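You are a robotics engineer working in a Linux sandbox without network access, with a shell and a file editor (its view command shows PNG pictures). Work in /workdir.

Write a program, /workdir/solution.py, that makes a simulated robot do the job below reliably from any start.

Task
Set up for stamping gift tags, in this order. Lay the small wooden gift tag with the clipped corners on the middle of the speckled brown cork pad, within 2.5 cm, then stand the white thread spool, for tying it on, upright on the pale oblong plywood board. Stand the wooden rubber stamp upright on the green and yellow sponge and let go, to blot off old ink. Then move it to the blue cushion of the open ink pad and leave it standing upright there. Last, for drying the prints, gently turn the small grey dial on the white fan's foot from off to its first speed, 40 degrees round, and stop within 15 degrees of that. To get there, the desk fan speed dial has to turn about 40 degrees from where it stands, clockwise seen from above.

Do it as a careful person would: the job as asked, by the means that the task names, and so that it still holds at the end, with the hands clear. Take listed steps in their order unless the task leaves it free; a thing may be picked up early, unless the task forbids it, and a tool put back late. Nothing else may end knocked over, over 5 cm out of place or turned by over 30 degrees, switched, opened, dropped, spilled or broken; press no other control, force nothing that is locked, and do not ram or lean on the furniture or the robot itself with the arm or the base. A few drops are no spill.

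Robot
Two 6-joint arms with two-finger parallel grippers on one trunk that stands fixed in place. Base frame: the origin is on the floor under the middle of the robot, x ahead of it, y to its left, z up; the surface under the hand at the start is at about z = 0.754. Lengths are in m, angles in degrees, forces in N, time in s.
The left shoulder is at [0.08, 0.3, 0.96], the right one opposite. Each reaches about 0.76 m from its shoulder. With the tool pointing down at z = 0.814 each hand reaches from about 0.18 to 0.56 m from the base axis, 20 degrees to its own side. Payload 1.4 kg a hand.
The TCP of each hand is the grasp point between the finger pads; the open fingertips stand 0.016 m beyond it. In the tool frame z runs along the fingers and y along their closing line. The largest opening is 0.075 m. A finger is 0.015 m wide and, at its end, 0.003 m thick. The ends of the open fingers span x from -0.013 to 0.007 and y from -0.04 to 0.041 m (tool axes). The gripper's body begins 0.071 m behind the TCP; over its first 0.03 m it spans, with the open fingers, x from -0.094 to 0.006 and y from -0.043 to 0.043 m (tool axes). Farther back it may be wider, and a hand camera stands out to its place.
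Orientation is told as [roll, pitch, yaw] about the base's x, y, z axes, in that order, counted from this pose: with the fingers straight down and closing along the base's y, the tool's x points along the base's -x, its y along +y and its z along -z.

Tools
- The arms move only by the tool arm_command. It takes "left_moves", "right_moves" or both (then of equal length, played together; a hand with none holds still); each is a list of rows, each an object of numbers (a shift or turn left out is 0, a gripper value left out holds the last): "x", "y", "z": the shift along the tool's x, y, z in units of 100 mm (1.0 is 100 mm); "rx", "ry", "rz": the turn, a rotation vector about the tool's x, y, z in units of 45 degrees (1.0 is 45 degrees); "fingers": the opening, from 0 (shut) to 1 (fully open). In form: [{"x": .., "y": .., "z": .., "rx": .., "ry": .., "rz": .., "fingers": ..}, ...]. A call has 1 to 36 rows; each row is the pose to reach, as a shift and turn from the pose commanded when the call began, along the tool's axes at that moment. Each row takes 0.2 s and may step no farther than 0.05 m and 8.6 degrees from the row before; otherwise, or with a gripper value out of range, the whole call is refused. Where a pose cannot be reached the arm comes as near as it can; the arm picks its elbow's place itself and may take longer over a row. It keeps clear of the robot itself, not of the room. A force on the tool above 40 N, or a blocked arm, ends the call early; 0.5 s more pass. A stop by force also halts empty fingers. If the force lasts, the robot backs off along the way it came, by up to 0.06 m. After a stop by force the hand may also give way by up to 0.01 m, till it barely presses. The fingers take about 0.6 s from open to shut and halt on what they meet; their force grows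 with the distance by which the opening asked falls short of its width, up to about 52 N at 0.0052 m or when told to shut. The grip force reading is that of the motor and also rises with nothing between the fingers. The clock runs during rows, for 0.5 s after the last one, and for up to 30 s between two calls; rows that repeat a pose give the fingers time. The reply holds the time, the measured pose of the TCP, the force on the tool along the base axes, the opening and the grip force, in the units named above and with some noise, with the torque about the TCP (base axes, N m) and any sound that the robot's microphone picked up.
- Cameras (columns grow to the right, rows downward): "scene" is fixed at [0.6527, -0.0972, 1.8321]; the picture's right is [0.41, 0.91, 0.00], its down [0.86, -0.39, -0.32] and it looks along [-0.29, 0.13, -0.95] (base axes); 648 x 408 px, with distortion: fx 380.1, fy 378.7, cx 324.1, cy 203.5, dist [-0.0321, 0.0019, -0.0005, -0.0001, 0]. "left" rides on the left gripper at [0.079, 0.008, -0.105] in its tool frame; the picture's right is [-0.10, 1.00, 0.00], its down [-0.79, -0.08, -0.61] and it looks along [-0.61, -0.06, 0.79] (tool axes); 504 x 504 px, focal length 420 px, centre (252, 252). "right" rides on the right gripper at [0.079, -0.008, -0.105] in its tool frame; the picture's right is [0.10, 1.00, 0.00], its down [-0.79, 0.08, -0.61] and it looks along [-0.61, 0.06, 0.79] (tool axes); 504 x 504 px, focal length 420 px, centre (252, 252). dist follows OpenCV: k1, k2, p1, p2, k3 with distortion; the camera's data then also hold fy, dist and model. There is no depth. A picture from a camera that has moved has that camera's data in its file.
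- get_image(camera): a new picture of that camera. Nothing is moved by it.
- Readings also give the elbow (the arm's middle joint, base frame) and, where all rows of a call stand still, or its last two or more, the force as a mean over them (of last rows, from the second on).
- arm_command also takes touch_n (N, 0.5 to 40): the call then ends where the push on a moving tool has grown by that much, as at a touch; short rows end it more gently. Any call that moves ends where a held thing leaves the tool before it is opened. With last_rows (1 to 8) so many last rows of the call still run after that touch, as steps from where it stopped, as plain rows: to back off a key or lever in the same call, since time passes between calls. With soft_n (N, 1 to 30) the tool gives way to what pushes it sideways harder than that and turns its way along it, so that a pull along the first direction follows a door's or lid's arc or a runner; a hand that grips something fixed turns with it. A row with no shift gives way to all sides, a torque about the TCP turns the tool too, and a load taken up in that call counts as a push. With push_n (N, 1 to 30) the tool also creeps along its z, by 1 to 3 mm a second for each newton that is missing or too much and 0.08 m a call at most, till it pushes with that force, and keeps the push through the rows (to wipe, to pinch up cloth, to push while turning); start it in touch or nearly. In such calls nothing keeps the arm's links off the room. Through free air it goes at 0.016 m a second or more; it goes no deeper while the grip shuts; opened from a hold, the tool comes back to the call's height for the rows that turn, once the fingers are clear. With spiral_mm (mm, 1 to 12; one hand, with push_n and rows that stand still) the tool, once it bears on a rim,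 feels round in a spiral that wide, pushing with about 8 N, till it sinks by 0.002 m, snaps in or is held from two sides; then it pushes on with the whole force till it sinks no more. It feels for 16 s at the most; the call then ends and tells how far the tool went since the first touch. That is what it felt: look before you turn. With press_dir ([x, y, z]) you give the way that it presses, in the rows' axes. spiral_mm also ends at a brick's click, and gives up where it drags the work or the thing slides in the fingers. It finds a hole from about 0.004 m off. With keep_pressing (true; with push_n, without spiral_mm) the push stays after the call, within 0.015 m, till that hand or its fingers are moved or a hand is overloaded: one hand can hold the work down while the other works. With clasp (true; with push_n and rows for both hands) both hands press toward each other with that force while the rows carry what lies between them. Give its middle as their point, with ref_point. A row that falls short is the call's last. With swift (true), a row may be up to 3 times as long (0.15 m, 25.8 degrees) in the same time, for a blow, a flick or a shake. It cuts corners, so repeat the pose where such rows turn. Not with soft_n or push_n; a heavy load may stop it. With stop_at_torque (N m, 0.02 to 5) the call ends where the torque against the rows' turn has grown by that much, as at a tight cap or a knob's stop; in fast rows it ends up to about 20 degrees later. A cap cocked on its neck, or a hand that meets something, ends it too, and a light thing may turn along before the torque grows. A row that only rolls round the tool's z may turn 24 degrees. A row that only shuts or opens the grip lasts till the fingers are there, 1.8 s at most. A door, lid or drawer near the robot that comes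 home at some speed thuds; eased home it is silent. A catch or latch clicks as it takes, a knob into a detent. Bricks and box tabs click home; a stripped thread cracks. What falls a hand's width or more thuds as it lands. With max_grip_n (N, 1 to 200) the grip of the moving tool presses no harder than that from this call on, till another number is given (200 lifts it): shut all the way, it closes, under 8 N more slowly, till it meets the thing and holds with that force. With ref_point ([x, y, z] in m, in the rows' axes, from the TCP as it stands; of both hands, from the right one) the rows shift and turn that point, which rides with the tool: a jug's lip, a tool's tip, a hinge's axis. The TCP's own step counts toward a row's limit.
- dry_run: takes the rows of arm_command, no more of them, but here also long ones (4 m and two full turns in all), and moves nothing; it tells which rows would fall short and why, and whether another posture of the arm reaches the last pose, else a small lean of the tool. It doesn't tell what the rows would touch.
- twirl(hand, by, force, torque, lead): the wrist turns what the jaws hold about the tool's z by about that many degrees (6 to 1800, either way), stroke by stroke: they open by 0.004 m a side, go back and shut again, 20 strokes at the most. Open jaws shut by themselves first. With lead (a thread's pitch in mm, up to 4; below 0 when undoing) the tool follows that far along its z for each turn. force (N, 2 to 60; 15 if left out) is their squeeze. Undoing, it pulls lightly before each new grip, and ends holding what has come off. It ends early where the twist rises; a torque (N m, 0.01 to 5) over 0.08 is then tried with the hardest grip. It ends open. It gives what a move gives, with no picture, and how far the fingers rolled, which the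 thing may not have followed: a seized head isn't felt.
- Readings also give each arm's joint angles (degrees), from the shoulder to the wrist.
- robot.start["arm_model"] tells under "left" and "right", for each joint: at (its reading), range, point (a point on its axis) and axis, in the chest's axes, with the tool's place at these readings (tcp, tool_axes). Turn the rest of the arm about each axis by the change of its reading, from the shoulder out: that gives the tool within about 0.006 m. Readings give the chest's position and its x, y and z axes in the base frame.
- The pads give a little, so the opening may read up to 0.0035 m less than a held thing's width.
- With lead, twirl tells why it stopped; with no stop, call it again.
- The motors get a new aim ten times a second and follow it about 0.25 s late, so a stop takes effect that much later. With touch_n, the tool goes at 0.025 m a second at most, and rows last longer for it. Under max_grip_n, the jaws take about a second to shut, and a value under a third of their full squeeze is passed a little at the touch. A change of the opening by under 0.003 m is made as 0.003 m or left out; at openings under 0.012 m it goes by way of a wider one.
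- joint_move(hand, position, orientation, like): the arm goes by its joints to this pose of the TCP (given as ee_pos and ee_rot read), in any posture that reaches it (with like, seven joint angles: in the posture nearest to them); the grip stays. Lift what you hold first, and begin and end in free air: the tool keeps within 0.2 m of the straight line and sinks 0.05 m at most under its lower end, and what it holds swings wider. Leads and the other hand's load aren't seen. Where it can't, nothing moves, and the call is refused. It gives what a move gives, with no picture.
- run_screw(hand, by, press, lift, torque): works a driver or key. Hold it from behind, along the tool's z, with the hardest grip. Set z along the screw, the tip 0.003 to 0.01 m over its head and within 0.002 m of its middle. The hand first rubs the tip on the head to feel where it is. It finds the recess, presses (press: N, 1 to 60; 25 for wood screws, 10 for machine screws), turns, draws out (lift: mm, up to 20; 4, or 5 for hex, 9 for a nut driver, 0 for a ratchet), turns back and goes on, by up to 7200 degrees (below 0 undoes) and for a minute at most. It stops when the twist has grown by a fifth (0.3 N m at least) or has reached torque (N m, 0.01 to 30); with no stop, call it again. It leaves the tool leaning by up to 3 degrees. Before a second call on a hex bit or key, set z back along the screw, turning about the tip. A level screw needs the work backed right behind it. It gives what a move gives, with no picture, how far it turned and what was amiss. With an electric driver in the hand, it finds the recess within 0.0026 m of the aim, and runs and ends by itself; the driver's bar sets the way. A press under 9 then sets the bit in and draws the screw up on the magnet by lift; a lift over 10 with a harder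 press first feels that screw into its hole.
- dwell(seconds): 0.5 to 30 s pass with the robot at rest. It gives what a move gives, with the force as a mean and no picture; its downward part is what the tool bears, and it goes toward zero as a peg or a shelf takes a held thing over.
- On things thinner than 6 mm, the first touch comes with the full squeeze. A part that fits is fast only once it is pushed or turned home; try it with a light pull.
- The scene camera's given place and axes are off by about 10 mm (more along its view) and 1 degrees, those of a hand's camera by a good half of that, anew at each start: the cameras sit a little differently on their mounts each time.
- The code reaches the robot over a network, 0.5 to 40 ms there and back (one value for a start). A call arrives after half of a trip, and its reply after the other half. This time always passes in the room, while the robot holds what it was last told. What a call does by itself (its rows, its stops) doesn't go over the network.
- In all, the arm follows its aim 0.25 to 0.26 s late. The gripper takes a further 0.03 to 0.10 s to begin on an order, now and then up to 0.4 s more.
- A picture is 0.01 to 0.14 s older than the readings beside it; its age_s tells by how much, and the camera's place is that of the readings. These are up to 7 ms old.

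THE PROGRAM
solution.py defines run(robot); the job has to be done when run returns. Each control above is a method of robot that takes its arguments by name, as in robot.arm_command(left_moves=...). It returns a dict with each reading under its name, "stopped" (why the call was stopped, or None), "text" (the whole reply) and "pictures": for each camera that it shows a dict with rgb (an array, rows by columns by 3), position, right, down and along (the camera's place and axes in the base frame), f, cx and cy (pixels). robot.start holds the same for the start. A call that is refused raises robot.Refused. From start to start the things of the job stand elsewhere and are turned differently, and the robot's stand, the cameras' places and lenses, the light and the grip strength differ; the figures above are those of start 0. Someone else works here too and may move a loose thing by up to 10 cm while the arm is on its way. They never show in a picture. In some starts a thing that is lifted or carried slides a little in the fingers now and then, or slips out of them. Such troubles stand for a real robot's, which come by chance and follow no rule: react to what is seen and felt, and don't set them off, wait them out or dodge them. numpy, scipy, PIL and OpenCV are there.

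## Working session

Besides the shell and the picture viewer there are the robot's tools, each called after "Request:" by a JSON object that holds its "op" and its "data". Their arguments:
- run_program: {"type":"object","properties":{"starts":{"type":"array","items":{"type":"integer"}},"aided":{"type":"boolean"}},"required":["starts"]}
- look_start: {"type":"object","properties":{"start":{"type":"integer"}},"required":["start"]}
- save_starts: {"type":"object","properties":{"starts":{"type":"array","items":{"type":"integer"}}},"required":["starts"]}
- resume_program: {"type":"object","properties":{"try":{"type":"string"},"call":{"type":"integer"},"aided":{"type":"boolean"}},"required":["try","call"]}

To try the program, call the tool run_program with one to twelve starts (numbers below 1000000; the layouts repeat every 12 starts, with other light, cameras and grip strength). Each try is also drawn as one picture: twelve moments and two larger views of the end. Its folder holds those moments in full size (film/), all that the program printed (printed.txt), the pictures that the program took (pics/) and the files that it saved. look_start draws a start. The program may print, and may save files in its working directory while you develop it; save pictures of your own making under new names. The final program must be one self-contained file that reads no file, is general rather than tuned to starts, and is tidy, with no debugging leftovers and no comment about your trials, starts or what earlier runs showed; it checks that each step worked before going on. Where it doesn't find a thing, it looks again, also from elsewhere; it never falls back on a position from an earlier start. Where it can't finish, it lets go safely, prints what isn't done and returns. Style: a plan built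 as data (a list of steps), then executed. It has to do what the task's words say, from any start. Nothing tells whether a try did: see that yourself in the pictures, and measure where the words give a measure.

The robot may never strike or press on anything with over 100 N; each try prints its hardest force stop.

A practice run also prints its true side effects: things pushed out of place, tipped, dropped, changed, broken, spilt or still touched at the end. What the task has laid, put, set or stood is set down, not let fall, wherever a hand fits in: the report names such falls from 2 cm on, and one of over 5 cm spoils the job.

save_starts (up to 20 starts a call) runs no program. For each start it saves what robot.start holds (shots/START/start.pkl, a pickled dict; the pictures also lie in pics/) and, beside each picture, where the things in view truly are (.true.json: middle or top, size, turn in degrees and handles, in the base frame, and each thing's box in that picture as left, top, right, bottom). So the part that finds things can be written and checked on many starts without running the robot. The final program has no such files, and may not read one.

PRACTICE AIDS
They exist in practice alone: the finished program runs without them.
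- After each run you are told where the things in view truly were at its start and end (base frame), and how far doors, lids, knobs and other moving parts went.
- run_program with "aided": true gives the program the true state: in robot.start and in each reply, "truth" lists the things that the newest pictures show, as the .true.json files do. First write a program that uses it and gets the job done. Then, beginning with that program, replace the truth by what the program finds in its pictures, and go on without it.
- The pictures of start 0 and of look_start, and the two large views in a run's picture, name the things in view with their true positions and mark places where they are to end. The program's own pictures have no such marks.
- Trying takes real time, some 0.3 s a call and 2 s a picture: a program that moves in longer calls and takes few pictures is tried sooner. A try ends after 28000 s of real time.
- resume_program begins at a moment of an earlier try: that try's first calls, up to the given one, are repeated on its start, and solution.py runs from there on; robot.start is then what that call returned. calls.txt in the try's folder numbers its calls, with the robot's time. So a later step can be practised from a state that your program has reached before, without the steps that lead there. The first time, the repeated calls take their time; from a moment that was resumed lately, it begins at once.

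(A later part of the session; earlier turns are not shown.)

```bash
cd /workdir; cat src/d_world.py src/e_space.py
```

```text
# ---------------------------------------------------------------- what is believed

HANDS = ("left", "right")
TABLE = 0.76
FINGERTIP = np.array([0.004, 0.0012, 0.016])    # the corner that the camera sees, from the pad's face
RACK = 0.83                                     # how far down a hand's picture the fingers' rack begins
FINGER = [np.array([[x, y, z] for z, xs, thick in layers for x in xs for y in (0, thick)]) for layers in (
    ((.016, (-.008, .004), .003), (-.01, (-.028, .007), .009)),
    ((-.01, (-.028, .007), .009), (-.045, (-.056, .007), .02)),
    ((-.045, (-.056, .007), .02), (-.066, (-.098, .007), .029)))]


def finger_parts(gap):
    return [(part + [0, gap / 2, 0]) * [1, side, 1] for side in (-1, 1) for part in FINGER]


class Belief:
    """Mean and covariance of named groups of unknowns (an iterated Kalman filter)."""

    def __init__(self):
        self.slots, self.mean, self.cov = {}, np.zeros(0), np.zeros((0, 0))

    def reset(self, name, mean, sigma):
        if name not in self.slots:
            self.slots[name] = np.arange(len(mean)) + len(self.mean)
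            self.mean, self.cov = np.r_[self.mean, mean], np.pad(self.cov, (0, len(mean)))
        slot = self.slots[name]
        self.cov[slot], self.cov[:, slot] = 0, 0
        self.mean[slot], self.cov[slot, slot] = mean, np.square(sigma)

    def loosen(self, name, sigma):
        self.cov[self.slots[name], self.slots[name]] += np.square(sigma)

    def __getitem__(self, name):
        return self.mean[self.slots[name]]

    def doubt(self, name):
        return np.sqrt(self.cov[self.slots[name], self.slots[name]].sum())

    def copy(self):
        twin = Belief()
        twin.slots, twin.mean, twin.cov = dict(self.slots), self.mean.copy(), self.cov.copy()
        return twin

    def updated(self, names, misfit, sigma, guess=None):
        """The belief after a measurement, and how much of a surprise that was (chi squared)."""
        slot = np.concatenate([self.slots[name] for name in names])
        prior, spread = self.mean[slot], self.cov[np.ix_(slot, slot)]
        stiffness, after = inv(spread), self.copy()
        if guess is not None:
            after.mean[slot] = guess.mean[slot]
        for _ in range(4):
            error = misfit(after) / sigma
            jacobian = np.empty((len(error), len(slot)))
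            for column, index in enumerate(slot):
                after.mean[index] += 1e-6
                jacobian[:, column] = (misfit(after) / sigma - error) / 1e-6
                after.mean[index] -= 1e-6
            usual = max(3 * np.median(np.abs(error)), 1e-3)
            weighted = jacobian.T / (1 + (error / usual) ** 2 * (len(error) > 8))
            posterior = inv(stiffness + weighted @ jacobian)
            after.mean[slot] += posterior @ (stiffness @ (prior - after.mean[slot]) - weighted @ error)
        change, gain = after.mean[slot] - prior, self.cov[:, slot] @ stiffness
        after.mean = self.mean + gain @ change
        after.cov = self.cov + gain @ (posterior - spread) @ gain.T
        after.cov = (after.cov + after.cov.T) / 2
        return after, change @ stiffness @ change


def resting(state):
    """Pose from x, y, height over the table, yaw, two leans and the spin about the thing's own axis."""
    lean = Rotation.from_euler("ZYX", state[3:6]).as_matrix()
    cos, sin = np.cos(state[6]), np.sin(state[6])
    return frame(state[:3], lean @ [[cos, -sin, 0], [sin, cos, 0], [0, 0, 1]])


def lens_pose(picture):
    axes = np.column_stack([picture["right"], picture["down"], picture["along"]])
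    return frame(picture["position"], Rotation.from_matrix(axes).as_matrix())


def read_pose(reply, hand):
    return frame(reply[hand + "_ee_pos"]) @ turn("xyz", *reply[hand + "_ee_rot"]) @ turn("y", 180)


class World:
    """Where things are, and how the arms and cameras differ from their readings; every look refines both."""

    def __init__(self, start):
        self.chains = {hand: Chain(start, hand) for hand in HANDS}
        self.mounts = {hand: inv(read_pose(start, hand)) @ lens_pose(start["pictures"][hand]) for hand in HANDS}
        self.mounts["scene"] = lens_pose(start["pictures"]["scene"])
        self.known, self.phantoms, self.postures, self.tips = set(), [], {}, {hand: [] for hand in HANDS}
        self.bars = {thing: 1.22 if thing in LOOSE else 1.0 for thing in THINGS}     # how good a find must be
        self.belief = Belief()
        for thing in THINGS:
            self.belief.reset(thing, np.zeros(7), np.ones(7))
        self.belief.reset("blur", [0.0], [1.0])
        self.belief.reset("play", np.zeros(6), np.ones(6))
        self.belief.reset("table", [TABLE], [0.003])
        self.belief.reset("scene", np.zeros(6), np.r_[0.012, 0.012, 0.025, [1.2 * DEG] * 3])
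        for hand in HANDS:
            self.belief.reset(hand, np.zeros(6), np.r_[0.005, 0.005, 0.012, [0.7 * DEG] * 3])
            self.belief.reset(hand + " joints", np.zeros(6), np.array([0.4, 0.7, 0.9, 2.5, 2, 2]) * DEG)
            self.align(View(hand, start["pictures"][hand], None, read_pose(start, hand), start[hand + "_finger_gap"]))

    @property
    def table(self):
        return self.belief["table"][0]

    def tool(self, hand, posture, reading, belief=None):
        """The tool's true pose at a reading."""
        read, true = self.chains[hand].forward(np.array([posture, posture + (belief or self.belief)[hand + " joints"]]))
        return true @ inv(read) @ reading

    def eye(self, view, belief=None):
        belief = belief or self.belief
        mount = self.mounts[view.camera] @ twist(belief[view.camera])
        if view.camera == "scene":
            return mount
        return self.tool(view.camera, view.posture, view.reading, belief) @ twist(belief["play"]) @ mount

    def pose(self, thing, belief=None):
        belief = belief or self.belief
        return raised(resting(belief[thing]), belief["table"][0])

    def place(self, thing):
        return apply(self.pose(thing), thing.middle)

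    def expect(self, thing, pose):
        """Notes that a thing has been set down at about this pose."""
        axes = Rotation.from_matrix(pose[:3, :3])
        yaw, lean, spin = axes.as_euler("ZXZ") if lies(pose) else (heading(pose[:, 0]) * DEG, 0, 0)
        swivel = 10 * DEG if thing.stances[int(lies(pose))].period else 1e-3
        self.belief.reset(thing, [*pose[:3, 3] - self.table * UP, yaw, 0, lean, spin],
                          [0.01, 0.01, 0.001, swivel, 0.02, 0.02, 1e-3])
        self.known.add(thing)

    def placed(self, view, thing, belief=None):
        """The thing's pose in the camera's frame."""
        return inv(self.eye(view, belief)) @ self.pose(thing, belief)

    def under(self, spot, things, margin):
        """Those of the things that are known to lie at a spot."""
        return [thing for thing in things if thing in self.known
                and np.all(np.abs(apply(inv(self.pose(thing)), spot)[:2]) < np.array(thing.size[:2]) / 2 + margin)]

    def support(self, thing, spot, margin=0.003):
        """The known thing that `thing` would rest on at a spot, or None for the table."""
        return next(iter(self.under(spot, SUPPORTS if thing in CARRIED else (), margin)), None)

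    def level(self, support):
        """Height of a support's top over the table."""
        return 0.0 if support is None else self.belief[support][2] + support.size[2]

    def evidence(self, view, thing):
        """+1 where a pixel has the thing's colour, -1 where it shows a backdrop, 0 where it tells nothing."""
        backdrop = np.any([view.masks[colour] for colour in ("table", *thing.backdrops)], axis=0)
        if thing in (SPONGE, INK) and STAMP in self.known and self.placed(view, STAMP)[2, 3] > 0.08:
            stamp = view.paint(np.zeros_like(view.hidden), [apply(self.placed(view, STAMP), part) for part in STAMP.parts])
            backdrop &= cv2.dilate(stamp, np.ones((5, 5))) == 0
        return np.where(view.hidden, 0, np.where(view.masks[thing.colour], 1, -1 * backdrop)).astype(np.float32)

    def cores(self, view, evidence, thing, near, within):
        """Pixels in the thick of patches of the thing's colour that are about as broad as it would look there."""
        eye, height = self.eye(view), self.table + thing.stances[0].height + thing.middle[2]
        depth = cv2.distanceTransform(np.uint8(cv2.blur(evidence, (3, 3)) > 0.1), cv2.DIST_L2, 3)
        rows, columns = np.nonzero(depth)
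        far = norm(view.on_level(eye, np.c_[columns, rows], height)[:, :2] - near[:2], axis=1) > within
        depth[rows[far], columns[far]] = 0
        for _ in range(60):
            _, radius, _, pixel = cv2.minMaxLoc(depth)
            if radius < 1.9:
                return
            expected = view.project(apply(inv(eye), thing.points - thing.middle + view.on_level(eye, pixel, height)))
            breadth, length = sorted(cv2.minAreaRect(np.float32(expected))[1])
            cv2.circle(depth, pixel, int(max(1.3 * radius, 0.3 * length)), 0, -1)
            if 0.15 * breadth < radius < 0.9 * breadth and length < 600:
                yield np.array(pixel), length

    def oddness(self, thing, stance, state):
        """What speaks against a find: it has fallen, is far out or in a new place, is another thing, or proved false."""
        far = min(norm((state[:3] - chain.base)[:2]) for chain in self.chains.values())
        others = self.under(apply(resting(state), thing.middle), SUPPORTS + (TAG,) * (thing is STAMP), 0.005)
        moved = thing not in self.known or norm((state[:3] - self.pose(thing)[:3, 3])[:2]) > 0.02
        return (0.08 * bool(stance.lean) + 2 * max(0, far - 0.64) + 0.2 * moved
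                + any(other is not thing and other.colour not in thing.backdrops for other in others)
                + 0.25 * sum(other is thing and norm(spot[:2] - state[:2]) < 0.04 for other, spot in self.phantoms))

    def candidates(self, view, thing, near, within):
        """States in which the picture may show the thing, best first, as (score, stance, state)."""
        eye, evidence = self.eye(view), self.evidence(view, thing)

        def attempt(stance, yaw, level, pixel, reach):
            state = np.array([0, 0, level + stance.height, yaw * DEG, 0, stance.lean * DEG, stance.spin * DEG])
            offset = apply(resting(state), thing.middle) + self.table * UP
            state[:2] = (view.on_level(eye, pixel, offset[2]) - offset)[:2]
            score, pixel = match(view, evidence, thing, inv(eye) @ raised(resting(state), self.table), reach)
            state[:2] = (view.on_level(eye, pixel, offset[2]) - offset)[:2]
            return score, yaw, pixel, state

        found = []
        for core, length in self.cores(view, evidence, thing, near, within):
            under = [view.on_level(eye, core, self.table + rise) for rise in (0.01, 0.04, 0.08)]
            for support in {None, *(self.support(thing, spot, 0.02) for spot in under)}:
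                for stance in thing.stances:
                    yaw, pixel = 0, core
                    for turns, reach in ((range(0, 360, 20), 0.5), (range(-20, 21, 10), 0.2), ((-5, 0, 5), 0.1)):
                        score, yaw, pixel, state = max(
                            (attempt(stance, yaw + by, self.level(support), pixel, reach * length)
                             for by in turns if abs(by) < max(stance.period, 1)), key=lambda tried: tried[0])
                    if score > 0.55 and self.support(thing, apply(resting(state), thing.middle)) is support and not any(
                            norm(state[:3] - other[:3]) < 0.005 and stance == how for _, how, other in found):
                        found.append((score - self.oddness(thing, stance, state), stance, state))
        return sorted(found, key=lambda tried: -tried[0])

    def measure(self, view, thing, before, pixel=None):
        """Fits the thing's outline, from a belief and, if given, the pixel of its middle. Gives (quality, belief)."""
        evidence = self.evidence(view, thing)
        unknowns = [view.camera, "table", "blur", thing] + [view.camera + " joints", "play"] * (view.camera in HANDS)
        per_mm = 0.001 * view.focal[0] / norm(self.placed(view, thing, before)[:3, 3])
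        before.reset("blur", [-0.25 - 0.1 * per_mm], [0.3 + 0.1 * per_mm])
        before.loosen(thing, [0.0005, 0.0005, 0.0002, 0.3 * DEG * bool(thing.stances[0].period), 0, 0, 0])
        after = before

        def seen(belief, points):
            return view.project(apply(self.placed(view, thing, belief), points))

        if pixel is not None:
            after, _ = before.updated(unknowns, lambda belief: seen(belief, thing.middle) - pixel, 1 + per_mm)
        for reach in (round(2 + 3 * per_mm), round(2 + per_mm), 2):
            points, pixels, normals, telling, total = edges(view, evidence, thing, self.placed(view, thing, after), reach)
            if len(points) < max(8, 0.35 * total):
                return 0.0, before

            def misfit(belief):
                return ((seen(belief, points) - pixels) * normals).sum(axis=1) + belief["blur"]

            sigma = (0.4 + 0.15 * per_mm) * np.sqrt(max(1, len(points) / 14))
            after, surprise = before.updated(unknowns, misfit, sigma, after)
        inliers = (np.abs(misfit(after)) < 0.7 + 0.5 * per_mm).sum()
        return inliers / max(telling, 0.55 * total) - max(0, surprise - 12) / 50, after

    def confirm(self, view, thing, shown):
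        """Says whether the picture shows a known thing where it was, and learns from it if so."""
        if thing not in self.known or view.shown(apply(self.placed(view, thing), thing.points)) < shown:
            return False
        reach = 0.06 + 1.5 * self.belief.doubt(view.camera + " joints") if view.camera in HANDS else 0.02
        score, pixel = match(view, self.evidence(view, thing), thing, self.placed(view, thing), reach * view.focal[0])
        quality, after = self.measure(view, thing, self.belief.copy(), pixel) if score > 0.5 else (0.0, None)
        if quality > 0.7:
            self.belief = after
            view.seen.add(thing)
        return quality > 0.7

    def seek(self, view, thing, near, within, slack=0.0):
        """Says whether the picture shows the thing within some distance of a spot, and puts it there if so.

        With slack (radians) it may lean on something."""
        best, chosen = self.bars[thing], None
        for score, stance, state in self.candidates(view, thing, near, within)[:6]:
            give = thing.give if state[2] - stance.height < 0.002 else 0.002
            lean = min(give / thing.size[0], 0.025) + slack
            before = self.belief.copy()
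            before.reset(thing, state, [0.05, 0.05, give + 0.3 * slack * thing.size[0], 1.0 if stance.period else 1e-3,
                                        lean, lean, 1e-3])
            quality, after = self.measure(view, thing, before)
            log("seek", thing.name, stance.lean, round(score, 2), round(quality, 2), slack) if quality > 0.4 and score + quality > 0.9 else None
            if quality > 0.5 and score + quality > best:
                best, chosen = score + quality, after
        if chosen is not None:
            self.belief = chosen
            self.known.add(thing)
            view.seen.add(thing)
        return chosen is not None

    def tell_ends(self, view):
        """Takes a lying spool to lie the other way round if its hole, which only its top has, says so."""
        pose, placed = self.pose(SPOOL), self.placed(view, SPOOL)
        facing = -placed[:3, 2] @ placed[:3, 3] / norm(placed[:3, 3])
        rings = apply(placed, lathe(*((radius, SPOOL.size[2] * (facing > 0)) for radius in (0.002, 0.004, 0.009))))
        if lies(pose) and abs(facing) > 0.35 and view.shown(rings) == 1:
            shades = sample(view.image[..., 1], view.project(rings).reshape(3, -1, 2))
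            log("ends", facing, shades[:2].min() / np.median(shades[2]))
            if (shades[:2].min() < 0.81 * np.median(shades[2])) != (facing > 0):
                self.expect(SPOOL, pose @ frame(SPOOL.size[2] * UP) @ turn("x", 180))
                self.confirm(view, SPOOL, 0)

    def forget(self, thing):
        """Notes that a thing is not where it was taken to be."""
        self.known.discard(thing)
        self.phantoms = [*self.phantoms[-3:], (thing, self.place(thing))]

    def vacant(self, view, thing):
        """Whether the picture shows that a known thing is no longer where it was."""
        parts = [apply(self.placed(view, thing), part) for part in thing.parts]
        inside = view.paint(np.zeros_like(view.hidden), parts)
        whole = cv2.contourArea(cv2.convexHull(np.float32(view.project(np.vstack(parts)))))
        return self.evidence(view, thing)[inside > 0].sum() < -0.2 * whole

    def in_camera(self, hand, points, belief=None):
        """Points of the tool's frame in the frame of its camera."""
        return apply(inv(self.mounts[hand] @ twist((belief or self.belief)[hand])), points)

    def align(self, view):
        """Learns how a camera sits on its hand from the open fingertips, once two pictures agree on one."""
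        for side in (-1, 1):
            corner = (FINGERTIP + [0, view.gap / 2, 0]) * [1, side, 1]
            tip, earlier = fingertip(view, view.project(self.in_camera(view.camera, corner))), self.tips[view.camera]
            if tip is None:
                continue
            if any(norm(tip - pixel) < 2 and norm(view.reading - reading) > 0.1 for pixel, reading in earlier):
                after, surprise = self.belief.updated(
                    [view.camera], lambda belief: view.project(self.in_camera(view.camera, corner, belief)) - tip, 1.0)
                self.belief = after if surprise < 30 else self.belief
            earlier.append((tip, view.reading))

    def admit(self, view, load=()):
        """Takes in a hand's new picture: allows for the arm's play, and masks the fingers and their load."""
        self.belief.reset("play", np.zeros(6), np.r_[[0.0007] * 3, [0.2 * DEG] * 3])
        moved = np.abs(view.posture - self.postures.get(view.camera, view.posture))
        self.postures[view.camera] = view.posture
        self.belief.loosen(view.camera + " joints", np.array([0.01, 0.06, 0.06, 0.1, 0.2, 0.1]) * DEG
                           + moved * [0, 0.008, 0.008, 0.012, 0.004, 0.002])
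        if view.gap > 0.074:
            self.align(view)
        view.paint(view.hidden, [self.in_camera(view.camera, part) for part in finger_parts(view.gap)])
        view.hidden[int(RACK * len(view.hidden)):] = 1
        view.hidden = cv2.dilate(view.hidden, np.ones((7, 7), np.uint8))
        covered = view.paint(np.zeros_like(view.hidden), [self.in_camera(view.camera, part) for part in load])
        view.hidden |= cv2.dilate(covered, np.ones((31, 31), np.uint8))


def fingertip(view, expected):
    """Pixel of a fingertip that stands clear against the table near where it is expected, or None."""
    column, row = np.int32(expected) - 45
    window = np.s_[row:row + 110, column:column + 90]
    count, labels = cv2.connectedComponents(np.uint8(view.image[window][..., 0] < 125))
    label = np.bincount(labels[-1], minlength=2)[1:].argmax() + 1
    finger = labels == label
    top = np.argmax(finger.sum(axis=1) >= 3)
    widths = finger.sum(axis=1)
    if count < 2 or not 5 < top < 85 or not 4 <= widths[top + 3] <= 16 or not 13 <= widths[top + 20] <= 36:
        return None
    middle = np.nonzero(finger[top + 1:top + 4])[1].mean()
    red = view.image[window][top - 4:top + 4, max(0, round(middle) - 1):round(middle) + 2, 0].mean(axis=1)
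    edge = top - 4.5 + np.clip((red - red[-1]) / (red[0] - red[-1] + 1e-6), 0, 1).sum()
    return np.array([column + middle, row + edge])


# ---------------------------------------------------------------- room to move

OPENING = 0.075
CAGE_HEIGHT = 0.265
TIP_BALLS = [(.002, .014, .002), (-.006, .014, .002)]      # x, z, radius
FINGER_BALLS = [(.002, 0, .004), (-.016, 0, .004), (0, -.02, .007), (-.03, -.02, .007), (-.003, -.045, .01),
                (-.048, -.047, .01), (-.007, -.07, .013), (-.046, -.07, .013), (-.086, -.073, .012)]
BODY_BALLS = [*((x, y, -.086, .016) for x in (-.081, -.044, -.009) for y in (-.028, 0, .028)),
              (-.044, 0, -.13, .036), (-.044, 0, -.185, .04), (-.095, 0, -.185, .038), (-.044, 0, -.25, .05),
              (.02, 0, -.125, .016), (.055, 0, -.125, .013), (.092, 0, -.122, .015)]


def hand_balls(gap=OPENING, tips=True):
    """Balls (x, y, z, radius) that fill the hand, in the tool's frame."""
    return np.array(BODY_BALLS + [(x, side * (gap / 2 + radius), z, radius) for side in (-1, 1)
                                  for x, z, radius in FINGER_BALLS + TIP_BALLS * tips])


def load_balls(thing, grip):
    """The corners and edges of a held thing, in the tool's frame."""
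    steps = (-0.5, 0, 0.5)
    points = np.array([(x, y, z) for x in steps for y in steps for z in (0, 1)]) * thing.size
    return np.c_[apply(inv(grip), points), np.zeros(len(points))]


def box_distance(points, half):
    beyond = np.abs(points) - half
    return norm(np.maximum(beyond, 0), axis=-1) + np.minimum(beyond.max(axis=-1), 0)


class Space:
    """Distances to what a hand could hit: known things, and clutter wherever no picture showed bare table."""
    CELL, CORNER, CELLS, CLUTTER = 0.01, np.array([0.05, -0.75, 0.005]), (95, 150, 22), 11

    def __init__(self, world):
        self.world, self.sights, self.field = world, [], None

    def note(self, view):
        """Keeps a picture's word on where nothing stands: bare table, and the known things that it shows."""
        bare = np.uint8(view.masks["table"])
        for thing in view.seen - {FOOT, DIAL}:
            placed = self.world.placed(view, thing)
            if view.camera == "scene":
                view.paint(bare, [apply(placed, slab(thing.size[0] + 0.02, thing.size[1] + 0.02, 0, thing.size[2]))])
            elif thing.size[2] < 0.04:
                own = view.paint(np.zeros_like(bare), [apply(placed, thing.points)]) & view.masks[thing.colour]
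                bare |= cv2.dilate(own, np.ones((9, 9)))
        bare = cv2.morphologyEx(bare, cv2.MORPH_CLOSE, np.ones((3, 3))) & (view.hidden == 0)
        self.sights = [*self.sights[-60:], (view, cv2.distanceTransform(np.pad(bare, 1), cv2.DIST_L2, 3))]
        self.field = None

    def carve(self):
        cells = np.indices((*self.CELLS[:2], self.CLUTTER)).reshape(3, -1).T
        for view, bare in self.sights:
            points = apply(inv(self.world.eye(view)), cells * self.CELL + self.CORNER + self.world.table * UP)
            columns, rows = np.int32(np.clip(view.project(points) + 1.5, 0, np.array(bare.shape[::-1]) - 1)).T
            cells = cells[bare[rows, columns] * points[:, 2] < 0.008 * view.focal[0]]
        if FOOT in self.world.known:
            beside_fan = norm((cells * self.CELL + self.CORNER - self.world.place(FOOT))[:, :2], axis=1) > 0.145
            cells = cells[beside_fan]
        free = np.ones(self.CELLS, bool)
        free[tuple(cells.T)] = False
        self.field = ndimage.distance_transform_edt(free) * self.CELL

    def from_clutter(self, points):
        if self.field is None:
            self.carve()
        cells = (points - self.CORNER - self.world.table * UP) / self.CELL
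        return ndimage.map_coordinates(self.field, np.moveaxis(cells, -1, 0), order=1, mode="nearest")

    def from_solids(self, points, ignore=()):
        """Distance from the table, the robot's stand, the things of the job and the fan's cage and foot."""
        world = self.world
        stand = world.chains["left"].base
        distances = [points[..., 2] - world.table,
                     box_distance(points - [stand[0] - 0.1, 0, 0], [0.175, stand[1] + 0.15, world.table + 0.14])]
        for thing in world.known - {FOOT, DIAL, *ignore}:
            half = np.array(thing.size) / 2
            distances.append(box_distance(apply(inv(world.pose(thing)), points) - half[2] * UP, half))
        if FOOT in world.known:
            foot = world.place(FOOT)
            around = np.stack([norm((points - foot)[..., :2], axis=-1), points[..., 2] - world.table], axis=-1)
            distances.append(box_distance(around, [FOOT.size[0] / 2, 0.02]))
            if DIAL in world.known:
                dial = world.place(DIAL)
                local = apply(inv(frame([*dial[:2], world.table + CAGE_HEIGHT]) @ turn("z", heading(foot - dial))), points)
                around = np.stack([local[..., 0] - 0.065, norm(local[..., 1:], axis=-1)], axis=-1)
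                distances.append(box_distance(around, [0.03, 0.084]) - 0.05)
            else:
                distances.append(box_distance(around - [0, CAGE_HEIGHT], [0.15, 0.15]))
        return np.min(distances, axis=0)

    def risk(self, poses, balls, ignore=(), margin=0.02):
        """For each tool pose: 0 if the balls keep the margin, about 1 where they graze, far more where they hit."""
        points = apply(poses, balls[:, :3])
        solid = (self.from_solids(points, ignore) - balls[:, 3]).min(axis=-1)
        clutter = np.maximum(0, 1 - (self.from_clutter(points) - balls[:, 3]) / margin) ** 2
        return (np.maximum(0, 1 - solid / margin) ** 2 + np.maximum(0, -solid) * 2000
                + clutter.max(axis=-1) + 0.1 * clutter.sum(axis=-1))
```

```bash
cd /workdir; cat src/f_arm.py src/g_eyes.py
```

```text
# ---------------------------------------------------------------- moving an arm

HOVER = 0.035
ELBOW = 2


class Setback(Exception):
    """Something didn't go as planned; the step looks again and starts over."""


class Arm:
    """One arm, steered by where its tool truly is."""

    def __init__(self, robot, world, space, hand):
        self.robot, self.world, self.space, self.hand = robot, world, space, hand
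        self.chain = world.chains[hand]
        self.held = self.grip = None
        self.shunned = []
        self.read(robot.start)

    def read(self, reply):
        self.posture = np.radians(reply[self.hand + "_joint angles"])[self.chain.joints]
        self.reading = read_pose(reply, self.hand)
        self.gap = reply[self.hand + "_finger_gap"]
        self.force = np.array(reply[self.hand + "_wrist_force"])
        self.stopped = reply.get("stopped")

    @property
    def offsets(self):
        return self.world.belief[self.hand + " joints"]

    @property
    def pose(self):
        return self.world.tool(self.hand, self.posture, self.reading)

    @property
    def balls(self):
        hand = hand_balls(self.gap)
        return hand if self.held is None else np.vstack([hand, load_balls(self.held, self.grip)])

    def solve(self, poses):
        """Postures for true poses, and how many degrees their readings stay from the joints' ends."""
        postures, room = self.chain.inverse(poses)
        read = postures - self.offsets
        return postures, np.minimum(room, np.minimum(read - self.chain.low, self.chain.high - read).min(axis=1) / DEG)

    def effort(self, poses, ignore=(), hover=HOVER, margin=0.02, spare=0.02):
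        """How awkward it is to work at each of the poses, coming from above, with a share of the reach to spare.

        Infinite where it can't be done."""
        flat, balls = poses.reshape(-1, 4, 4), hand_balls()
        lowest = (flat[:, 2, :3] @ balls[:, :3].T + flat[:, 2, 3:] - balls[:, 3]).min(axis=1)
        near = norm(flat[:, :2, 3] - self.chain.base[:2], axis=1) < 0.78
        askew = np.abs(flat[:, 2, 1])
        level = (askew < 0.09 + askew.min()) & (flat[:, 2, 2] < -0.2)
        fit = np.nonzero(near & level & (lowest > self.world.table - 0.002))[0]
        costs = np.full(len(flat), np.inf)
        if len(fit):
            _, first, copies = np.unique(flat[fit].round(4).reshape(-1, 16), axis=0, return_index=True, return_inverse=True)
            work = flat[fit[first]]
            above = raised(work, hover)
            above[:, :2, 3] += spare * (work[:, :2, 3] - self.chain.base[:2])
            postures, room = self.solve(above)
            room = np.min([room, self.solve(work)[1], postures[:, ELBOW] / DEG / 3], axis=0)
            balls = hand_balls(tips=False)
            cost = (self.space.risk(work, balls, ignore, margin) + 0.5 * self.space.risk(above, balls, ignore, margin)
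                    + np.maximum(0, 1 - room / 15) ** 2 + 0.5 * (1 + work[:, 2, 2]))
            for pose in self.shunned:
                cost += 0.5 * (norm((work - pose)[:, :3, 3], axis=1) < 0.08) * (angle_between(work, pose) < 18)
            costs[fit] = np.where((room > 2) & (cost < 8), cost, np.inf)[copies.ravel()]
        return costs.reshape(poses.shape[:-2])

    def fits(self, thing):
        """Whether the fingers stand as far apart as they do with the thing between them."""
        return -0.014 < self.gap - thing.hold[1] < 0.003

    def send(self, rows, **options):
        self.read(self.robot.arm_command(**{self.hand + "_moves": rows}, **options))
        if self.held and not self.fits(self.held):
            self.held, lost = None, self.held
            raise Setback(f"the {lost.name} left the fingers")

    def follow(self, postures, pace=0.03, **options):
        """Runs through postures at `pace` metres a row, easing in and out. Ends early at a stop."""
        postures = np.vstack([self.posture + self.offsets, postures])
        dense = np.vstack([np.linspace(a, b, 8, endpoint=False) for a, b in zip(postures, postures[1:])] + [postures[-1:]])
        poses = self.chain.forward(dense)
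        steps = inv(poses[:-1]) @ poses[1:]
        effort = np.maximum(norm(steps[:, :3, 3], axis=1) / pace, Rotation.from_matrix(steps[:, :3, :3]).magnitude() / DEG / 5.5)
        run = np.r_[0, np.cumsum(effort + 1e-9)]
        stride = np.r_[0.5, np.ones(int(run[-1])), 0.5, 0]
        stops = np.cumsum(stride) / stride.sum() * run[-1]
        readings = self.chain.forward(np.column_stack([np.interp(stops, run, joint) for joint in dense.T]) - self.offsets)
        for part in np.array_split(readings, 1 + len(readings) // 36):
            rows = [untwist(step) * ([10] * 3 + [4 / np.pi] * 3) for step in inv(self.reading) @ part]
            self.send([dict(zip(("x", "y", "z", "rx", "ry", "rz"), row.tolist())) for row in rows], **options)
            if self.stopped:
                return

    def line(self, goal, pace=0.02, **options):
        """Moves the tool straight to a pose."""
        step = untwist(inv(self.pose) @ goal)
        shares = np.linspace(0, 1, 2 + int(norm(step[:3]) / 0.02))[1:]
        postures, _ = self.solve(np.array([self.pose @ twist(share * step) for share in shares]))
        self.follow(postures, pace, **options)

    def miss(self, goal):
        """How far the tool is from a pose, counting a degree as two millimetres."""
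        step = untwist(inv(self.pose) @ goal)
        return max(norm(step[:3]), 0.002 * norm(step[3:]) / DEG)

    def settle(self, goal, within=0.0012):
        """Makes up for what the soft joints have left of the way to a pose."""
        for _ in range(3):
            if self.miss(goal) < within or self.stopped:
                break
            self.line(goal)

    def glide(self, goal, within=0.0012):
        """Moves the tool slowly and straight to a pose."""
        self.line(goal, 0.01)
        self.settle(goal, within)

    def touch_down(self, goal):
        """Lowers the tool till it bears lightly on what it should meet at about this pose.

        If the soft wrist skids sideways at the touch, it is lifted and set down again at the height just felt."""
        self.settle(raised(goal, 0.012), 0.002)
        free, heights = self.force[2], [self.pose[2, 3] - goal[2, 3]]
        for _ in range(13):
            self.line(raised(goal, heights[-1] - 0.004) if heights[-1] > 0.005 else raised(self.pose, -0.004))
            heights.append(self.pose[2, 3] - goal[2, 3])
            log("touch", np.round(np.array(heights[-2:]) * 1000, 1), self.force, np.round((self.pose - goal)[:2, 3] * 1000, 1))
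            steps = 2 if heights[-1] < 0.005 else 4
            slowed = heights[-2] - heights[-1] < 0.002
            stalled = len(heights) > steps and heights[-1 - steps] - heights[-1] < 0.0035
            if slowed and heights[-1] < 0.007 and norm((self.pose - goal)[:2, 3]) > 0.006:
                self.settle(raised(goal, heights[-1] + 0.01), 0.002)
                self.settle(raised(goal, heights[-1]), 0.002)
                return
            if self.stopped or slowed and (stalled or self.force[2] > free + 8):
                return
            if heights[-1] < -0.012:
                break
        raise Setback(f"the {self.hand} hand felt nothing where it was to set down")

    def route(self, goal):
        """Postures on the lowest, shortest way to a pose that keeps clear of things."""
        start = self.pose
        ends, _ = self.solve(goal)
        first, last = self.posture + self.offsets, ends[0]
        middle = self.chain.forward((first + last) / 2)
        across = np.cross(UP, goal[:3, 3] - start[:3, 3])
        across /= max(norm(across), 0.1)
        routes = [(0.0, np.array([first, last]))]
        for rise in (-0.02, 0.01, 0.04, 0.07, 0.1, 0.14):
            level = max(start[2, 3], goal[2, 3]) + rise
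            for side in (0, 0.05, -0.05, 0.1, -0.1, 0.16, -0.16):
                vias = [raised(pose, max(0, level - pose[2, 3])) for pose in (start, frame(side * across) @ middle, goal)]
                routes.append((0.05 + 3 * (rise + 0.02) + abs(side), np.array(vias)))
        vias, room = self.solve(np.concatenate([poses for _, poses in routes[1:]]))
        best = []
        for index, (cost, _) in enumerate(routes):
            chosen = slice(max(0, 3 * index - 3), 3 * index)
            postures = np.vstack([first, vias[chosen][room[chosen] > 0], last])
            dense = np.vstack([np.linspace(a, b, 12 if index else 40) for a, b in zip(postures, postures[1:])])
            poses = self.chain.forward(dense)
            lengths = norm(np.gradient(apply(poses, np.array([-0.02, 0, -0.05])), axis=0), axis=1)
            risks = self.space.risk(poses, self.balls, margin=0.025 if self.held else 0.04)
            best.append((cost + 40 * risks @ lengths, index, postures[1:]))
        return min(best)[2]

    def travel(self, goal, within=0.0012):
        """Brings the tool to a pose in free air."""
        if self.miss(goal) > within:
            self.follow(self.route(goal), 0.02 if self.held else 0.03)
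            self.settle(goal, within)
            if self.stopped or self.miss(goal) > 0.015:
                self.shunned.append(goal)
                raise Setback(f"the {self.hand} hand was held up on its way ({self.stopped or 'it fell short'})")

    def fingers(self, gap, force=200):
        """Opens or shuts the fingers where they are."""
        self.send([{"fingers": gap / OPENING}] * 3, max_grip_n=force)

    def park(self):
        side = np.sign(self.chain.base[1])
        self.travel(aim([*(self.chain.base[:2] + [0.19, 0.25 * side]), TABLE + 0.19], 50 * side), 0.012)


# ---------------------------------------------------------------- looking

WORKPLACE = np.array([0.45, 0.05]), 0.48                    # middle and radius
NEAR, MIDWAY, FAR = (0.25, 0), (0.33, 15), (0.36, 38)       # reach and tilt of a hand that looks from above
SURVEY = [("right", 35, NEAR), ("right", 48, MIDWAY), ("right", 38, FAR), ("right", 8, FAR),
          ("left", -15, NEAR), ("left", -52, MIDWAY), ("left", -12, MIDWAY), ("left", -5, FAR)]
SEARCH = [("left", -35, FAR), ("left", -55, NEAR), ("left", 22, NEAR), ("left", 22, MIDWAY), ("left", 25, FAR),
          ("right", 60, NEAR), ("right", 5, NEAR), ("right", 10, MIDWAY), *SURVEY]


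class Eyes:
    """Takes the pictures, and puts the cameras where they can see."""

    def __init__(self, robot, world, space, arms):
        self.robot, self.world, self.space, self.arms = robot, world, space, arms

    def use(self, arm):
        """Makes room for one arm, or with None for the scene camera."""
        for other in self.arms.values():
            if other is not arm and not other.held:
                other.park()

    def snap(self, camera, wanted=()):
        """Takes a picture and seeks the wanted things in it; others that show serve as landmarks."""
        world, arm = self.world, self.arms.get(camera)
        lens = self.robot.get_image(camera=camera)["pictures"][camera]
        if arm is None:
            view = View(camera, lens)
        else:
            view = View(camera, lens, arm.posture, lens_pose(lens) @ inv(world.mounts[camera]), arm.gap)
            world.admit(view, [apply(inv(arm.grip), part) for part in arm.held.parts] if arm.held else ())
        for thing in THINGS:
            world.confirm(view, thing, 0.2 if thing in wanted else 0.85)
        for thing in wanted:
            if thing in world.known - view.seen:
                gone = world.vacant(view, thing)
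                around = world.place(thing), thing.size[0] / 2 + (0.12 if gone else 0.02)
                around = WORKPLACE if not arm and thing in SUPPORTS else around
                slacks = (0, 15 * DEG) if arm and thing in CARRIED else (0,)
                if not any(world.seek(view, thing, *around, slack) for slack in slacks) and gone:
                    world.forget(thing)
            elif thing is DIAL and DIAL not in world.known and FOOT in view.seen:
                world.seek(view, DIAL, world.place(FOOT), FOOT.size[0] / 2)
            elif thing is not DIAL and thing not in world.known:
                world.seek(view, thing, *WORKPLACE)
        if arm and SPOOL in view.seen:
            world.tell_ends(view)
        self.space.note(view)
        log("snap", view, wanted)
        return view

    def overview(self):
        self.use(None)
        held = {arm.held for arm in self.arms.values()}
        return self.snap("scene", [thing for thing in LOOSE if thing not in held])

    def look_down(self, hand, azimuth, stance, wanted):
        arm, (reach, tilt) = self.arms[hand], stance
        self.use(arm)
        arm.travel(frame([*arm.chain.base[:2], TABLE + 0.19]) @ turn("z", azimuth) @ aim([reach, 0, 0], 0, tilt), 0.015)
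        self.snap(hand, wanted)

    def survey(self):
        """Looks the table over from above and with both hands, which also tells how true each arm reads."""
        self.overview()
        for hand, azimuth, stance in SURVEY:
            self.look_down(hand, azimuth, stance, [thing for thing in (*LOOSE, FOOT) if thing not in self.world.known])

    def find(self, thing):
        """Unless it is known where a thing is, seeks it from above, and then with the hands all over the table."""
        if thing not in self.world.known and thing in LOOSE:
            self.overview()
        for hand, azimuth, stance in SEARCH:
            if thing not in self.world.known:
                self.look_down(hand, azimuth, stance, [thing])
        if thing not in self.world.known:
            self.world.bars[thing] = max(self.world.bars[thing] - 0.15, 0.9)
            raise Setback(f"the {thing.name} is nowhere to be seen")

    def viewpoint(self, arm, thing, like, avoid):
        """A tool pose, if may be turned like another, that has a thing in plain view beyond the fingertips."""
        spot, ray = self.world.place(thing), apply(self.world.mounts[arm.hand], np.outer([0, 1], [0, -0.24, 0.97]))
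        radial = heading(spot - arm.chain.base)
        turns = np.array([aim([0, 0, 0], radial + azimuth, tilt)
                          for azimuth in range(-100, 101, 10) for tilt in range(-10, 51, 10)])
        ranges = max(0.19, thing.size[0] + 0.1) + np.array([0, 0.03, 0.07, 0.12, 0.18])
        poses = np.array([frame(spot) @ turns @ frame(-ray[0] - far * (ray[1] - ray[0])) for far in ranges])
        lenses = apply(poses, ray[0])
        sight = np.array([spot + share * (lenses - spot) for share in np.arange(0.25, 1, 0.08)])
        blocked = np.minimum(self.space.from_solids(sight, [thing]), self.space.from_clutter(sight)) < 0.012
        costs = arm.effort(poses, hover=0, margin=0.04) + 2 * ranges[:, None] + 0.1 * blocked.sum(axis=0)
        if thing is SPOOL and lies(self.world.pose(SPOOL)):
            end_on = np.abs((lenses - spot) @ self.world.pose(SPOOL)[:3, 2]) / ranges[:, None]
            costs += 4 * np.maximum(0, 0.6 - end_on)
        if like is not None:
            costs += 0.004 * angle_between(poses, like)
        for pose in avoid:
            costs += 0.03 * np.maximum(0, 25 - angle_between(poses, pose))
        if not np.isfinite(costs.min()):
            self.world.forget(thing)
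            raise Setback(f"the {arm.hand} hand can't get a look at the {thing.name}")
        return poses[np.unravel_index(costs.argmin(), costs.shape)]

    def inspect(self, arm, thing, like=None, looks=1, enough=lambda: False):
        """Measures a thing, and what it rests on, from close by with the hand that is to work on it."""
        tried = []
        for _ in range(looks + 3):
            if thing is not DIAL:
                self.find(thing)
            if thing not in self.world.known:
                break
            self.use(arm)
            expected = self.world.place(thing)
            pose = self.viewpoint(arm, thing, like, tried)
            arm.travel(pose, 0.004)
            wanted = [FOOT, DIAL] if thing in (FOOT, DIAL) else [self.world.support(thing, expected), thing]
            seen = thing in self.snap(arm.hand, [each for each in wanted if each]).seen
            if seen and norm(self.world.place(thing) - expected) > 0.035:
                continue
            tried.append(pose)
            looks -= seen
            if not looks or seen and enough():
                return
        self.world.forget(thing)
        raise Setback(f"the {thing.name} doesn't show from close by")

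    def glance(self, arm, thing, hover):
        """With a load in the hand, gets a look past it at a thing that lies under the pose `hover`."""
        view = self.snap(arm.hand, [thing])
        if thing in self.world.known:
            steps, shares = np.arange(-0.16, 0.17, 0.02), np.linspace(-0.5, 0.5, 5)
            poses = np.array([frame([x, y, z]) @ hover for x in steps for y in steps for z in (0, 0.03)])
            top = np.array([(x, y, 1) for x in shares for y in shares]) * thing.size
            shown = view.shown(apply(inv(poses @ self.world.mounts[arm.hand]) @ self.world.pose(thing), top))
            detour = norm((poses - hover)[:, :3, 3] * [1, 1, 3], axis=1) + norm((poses - arm.pose)[:, :3, 3], axis=1) / 2
            costs = arm.effort(poses, hover=0) + self.space.risk(poses, arm.balls) + 3 * detour - 4 * np.minimum(shown, 0.65)
            log("glance", shown.max(), shown[costs.argmin()])
            arm.travel(poses[costs.argmin()], 0.006)
            self.snap(arm.hand, [thing])
```

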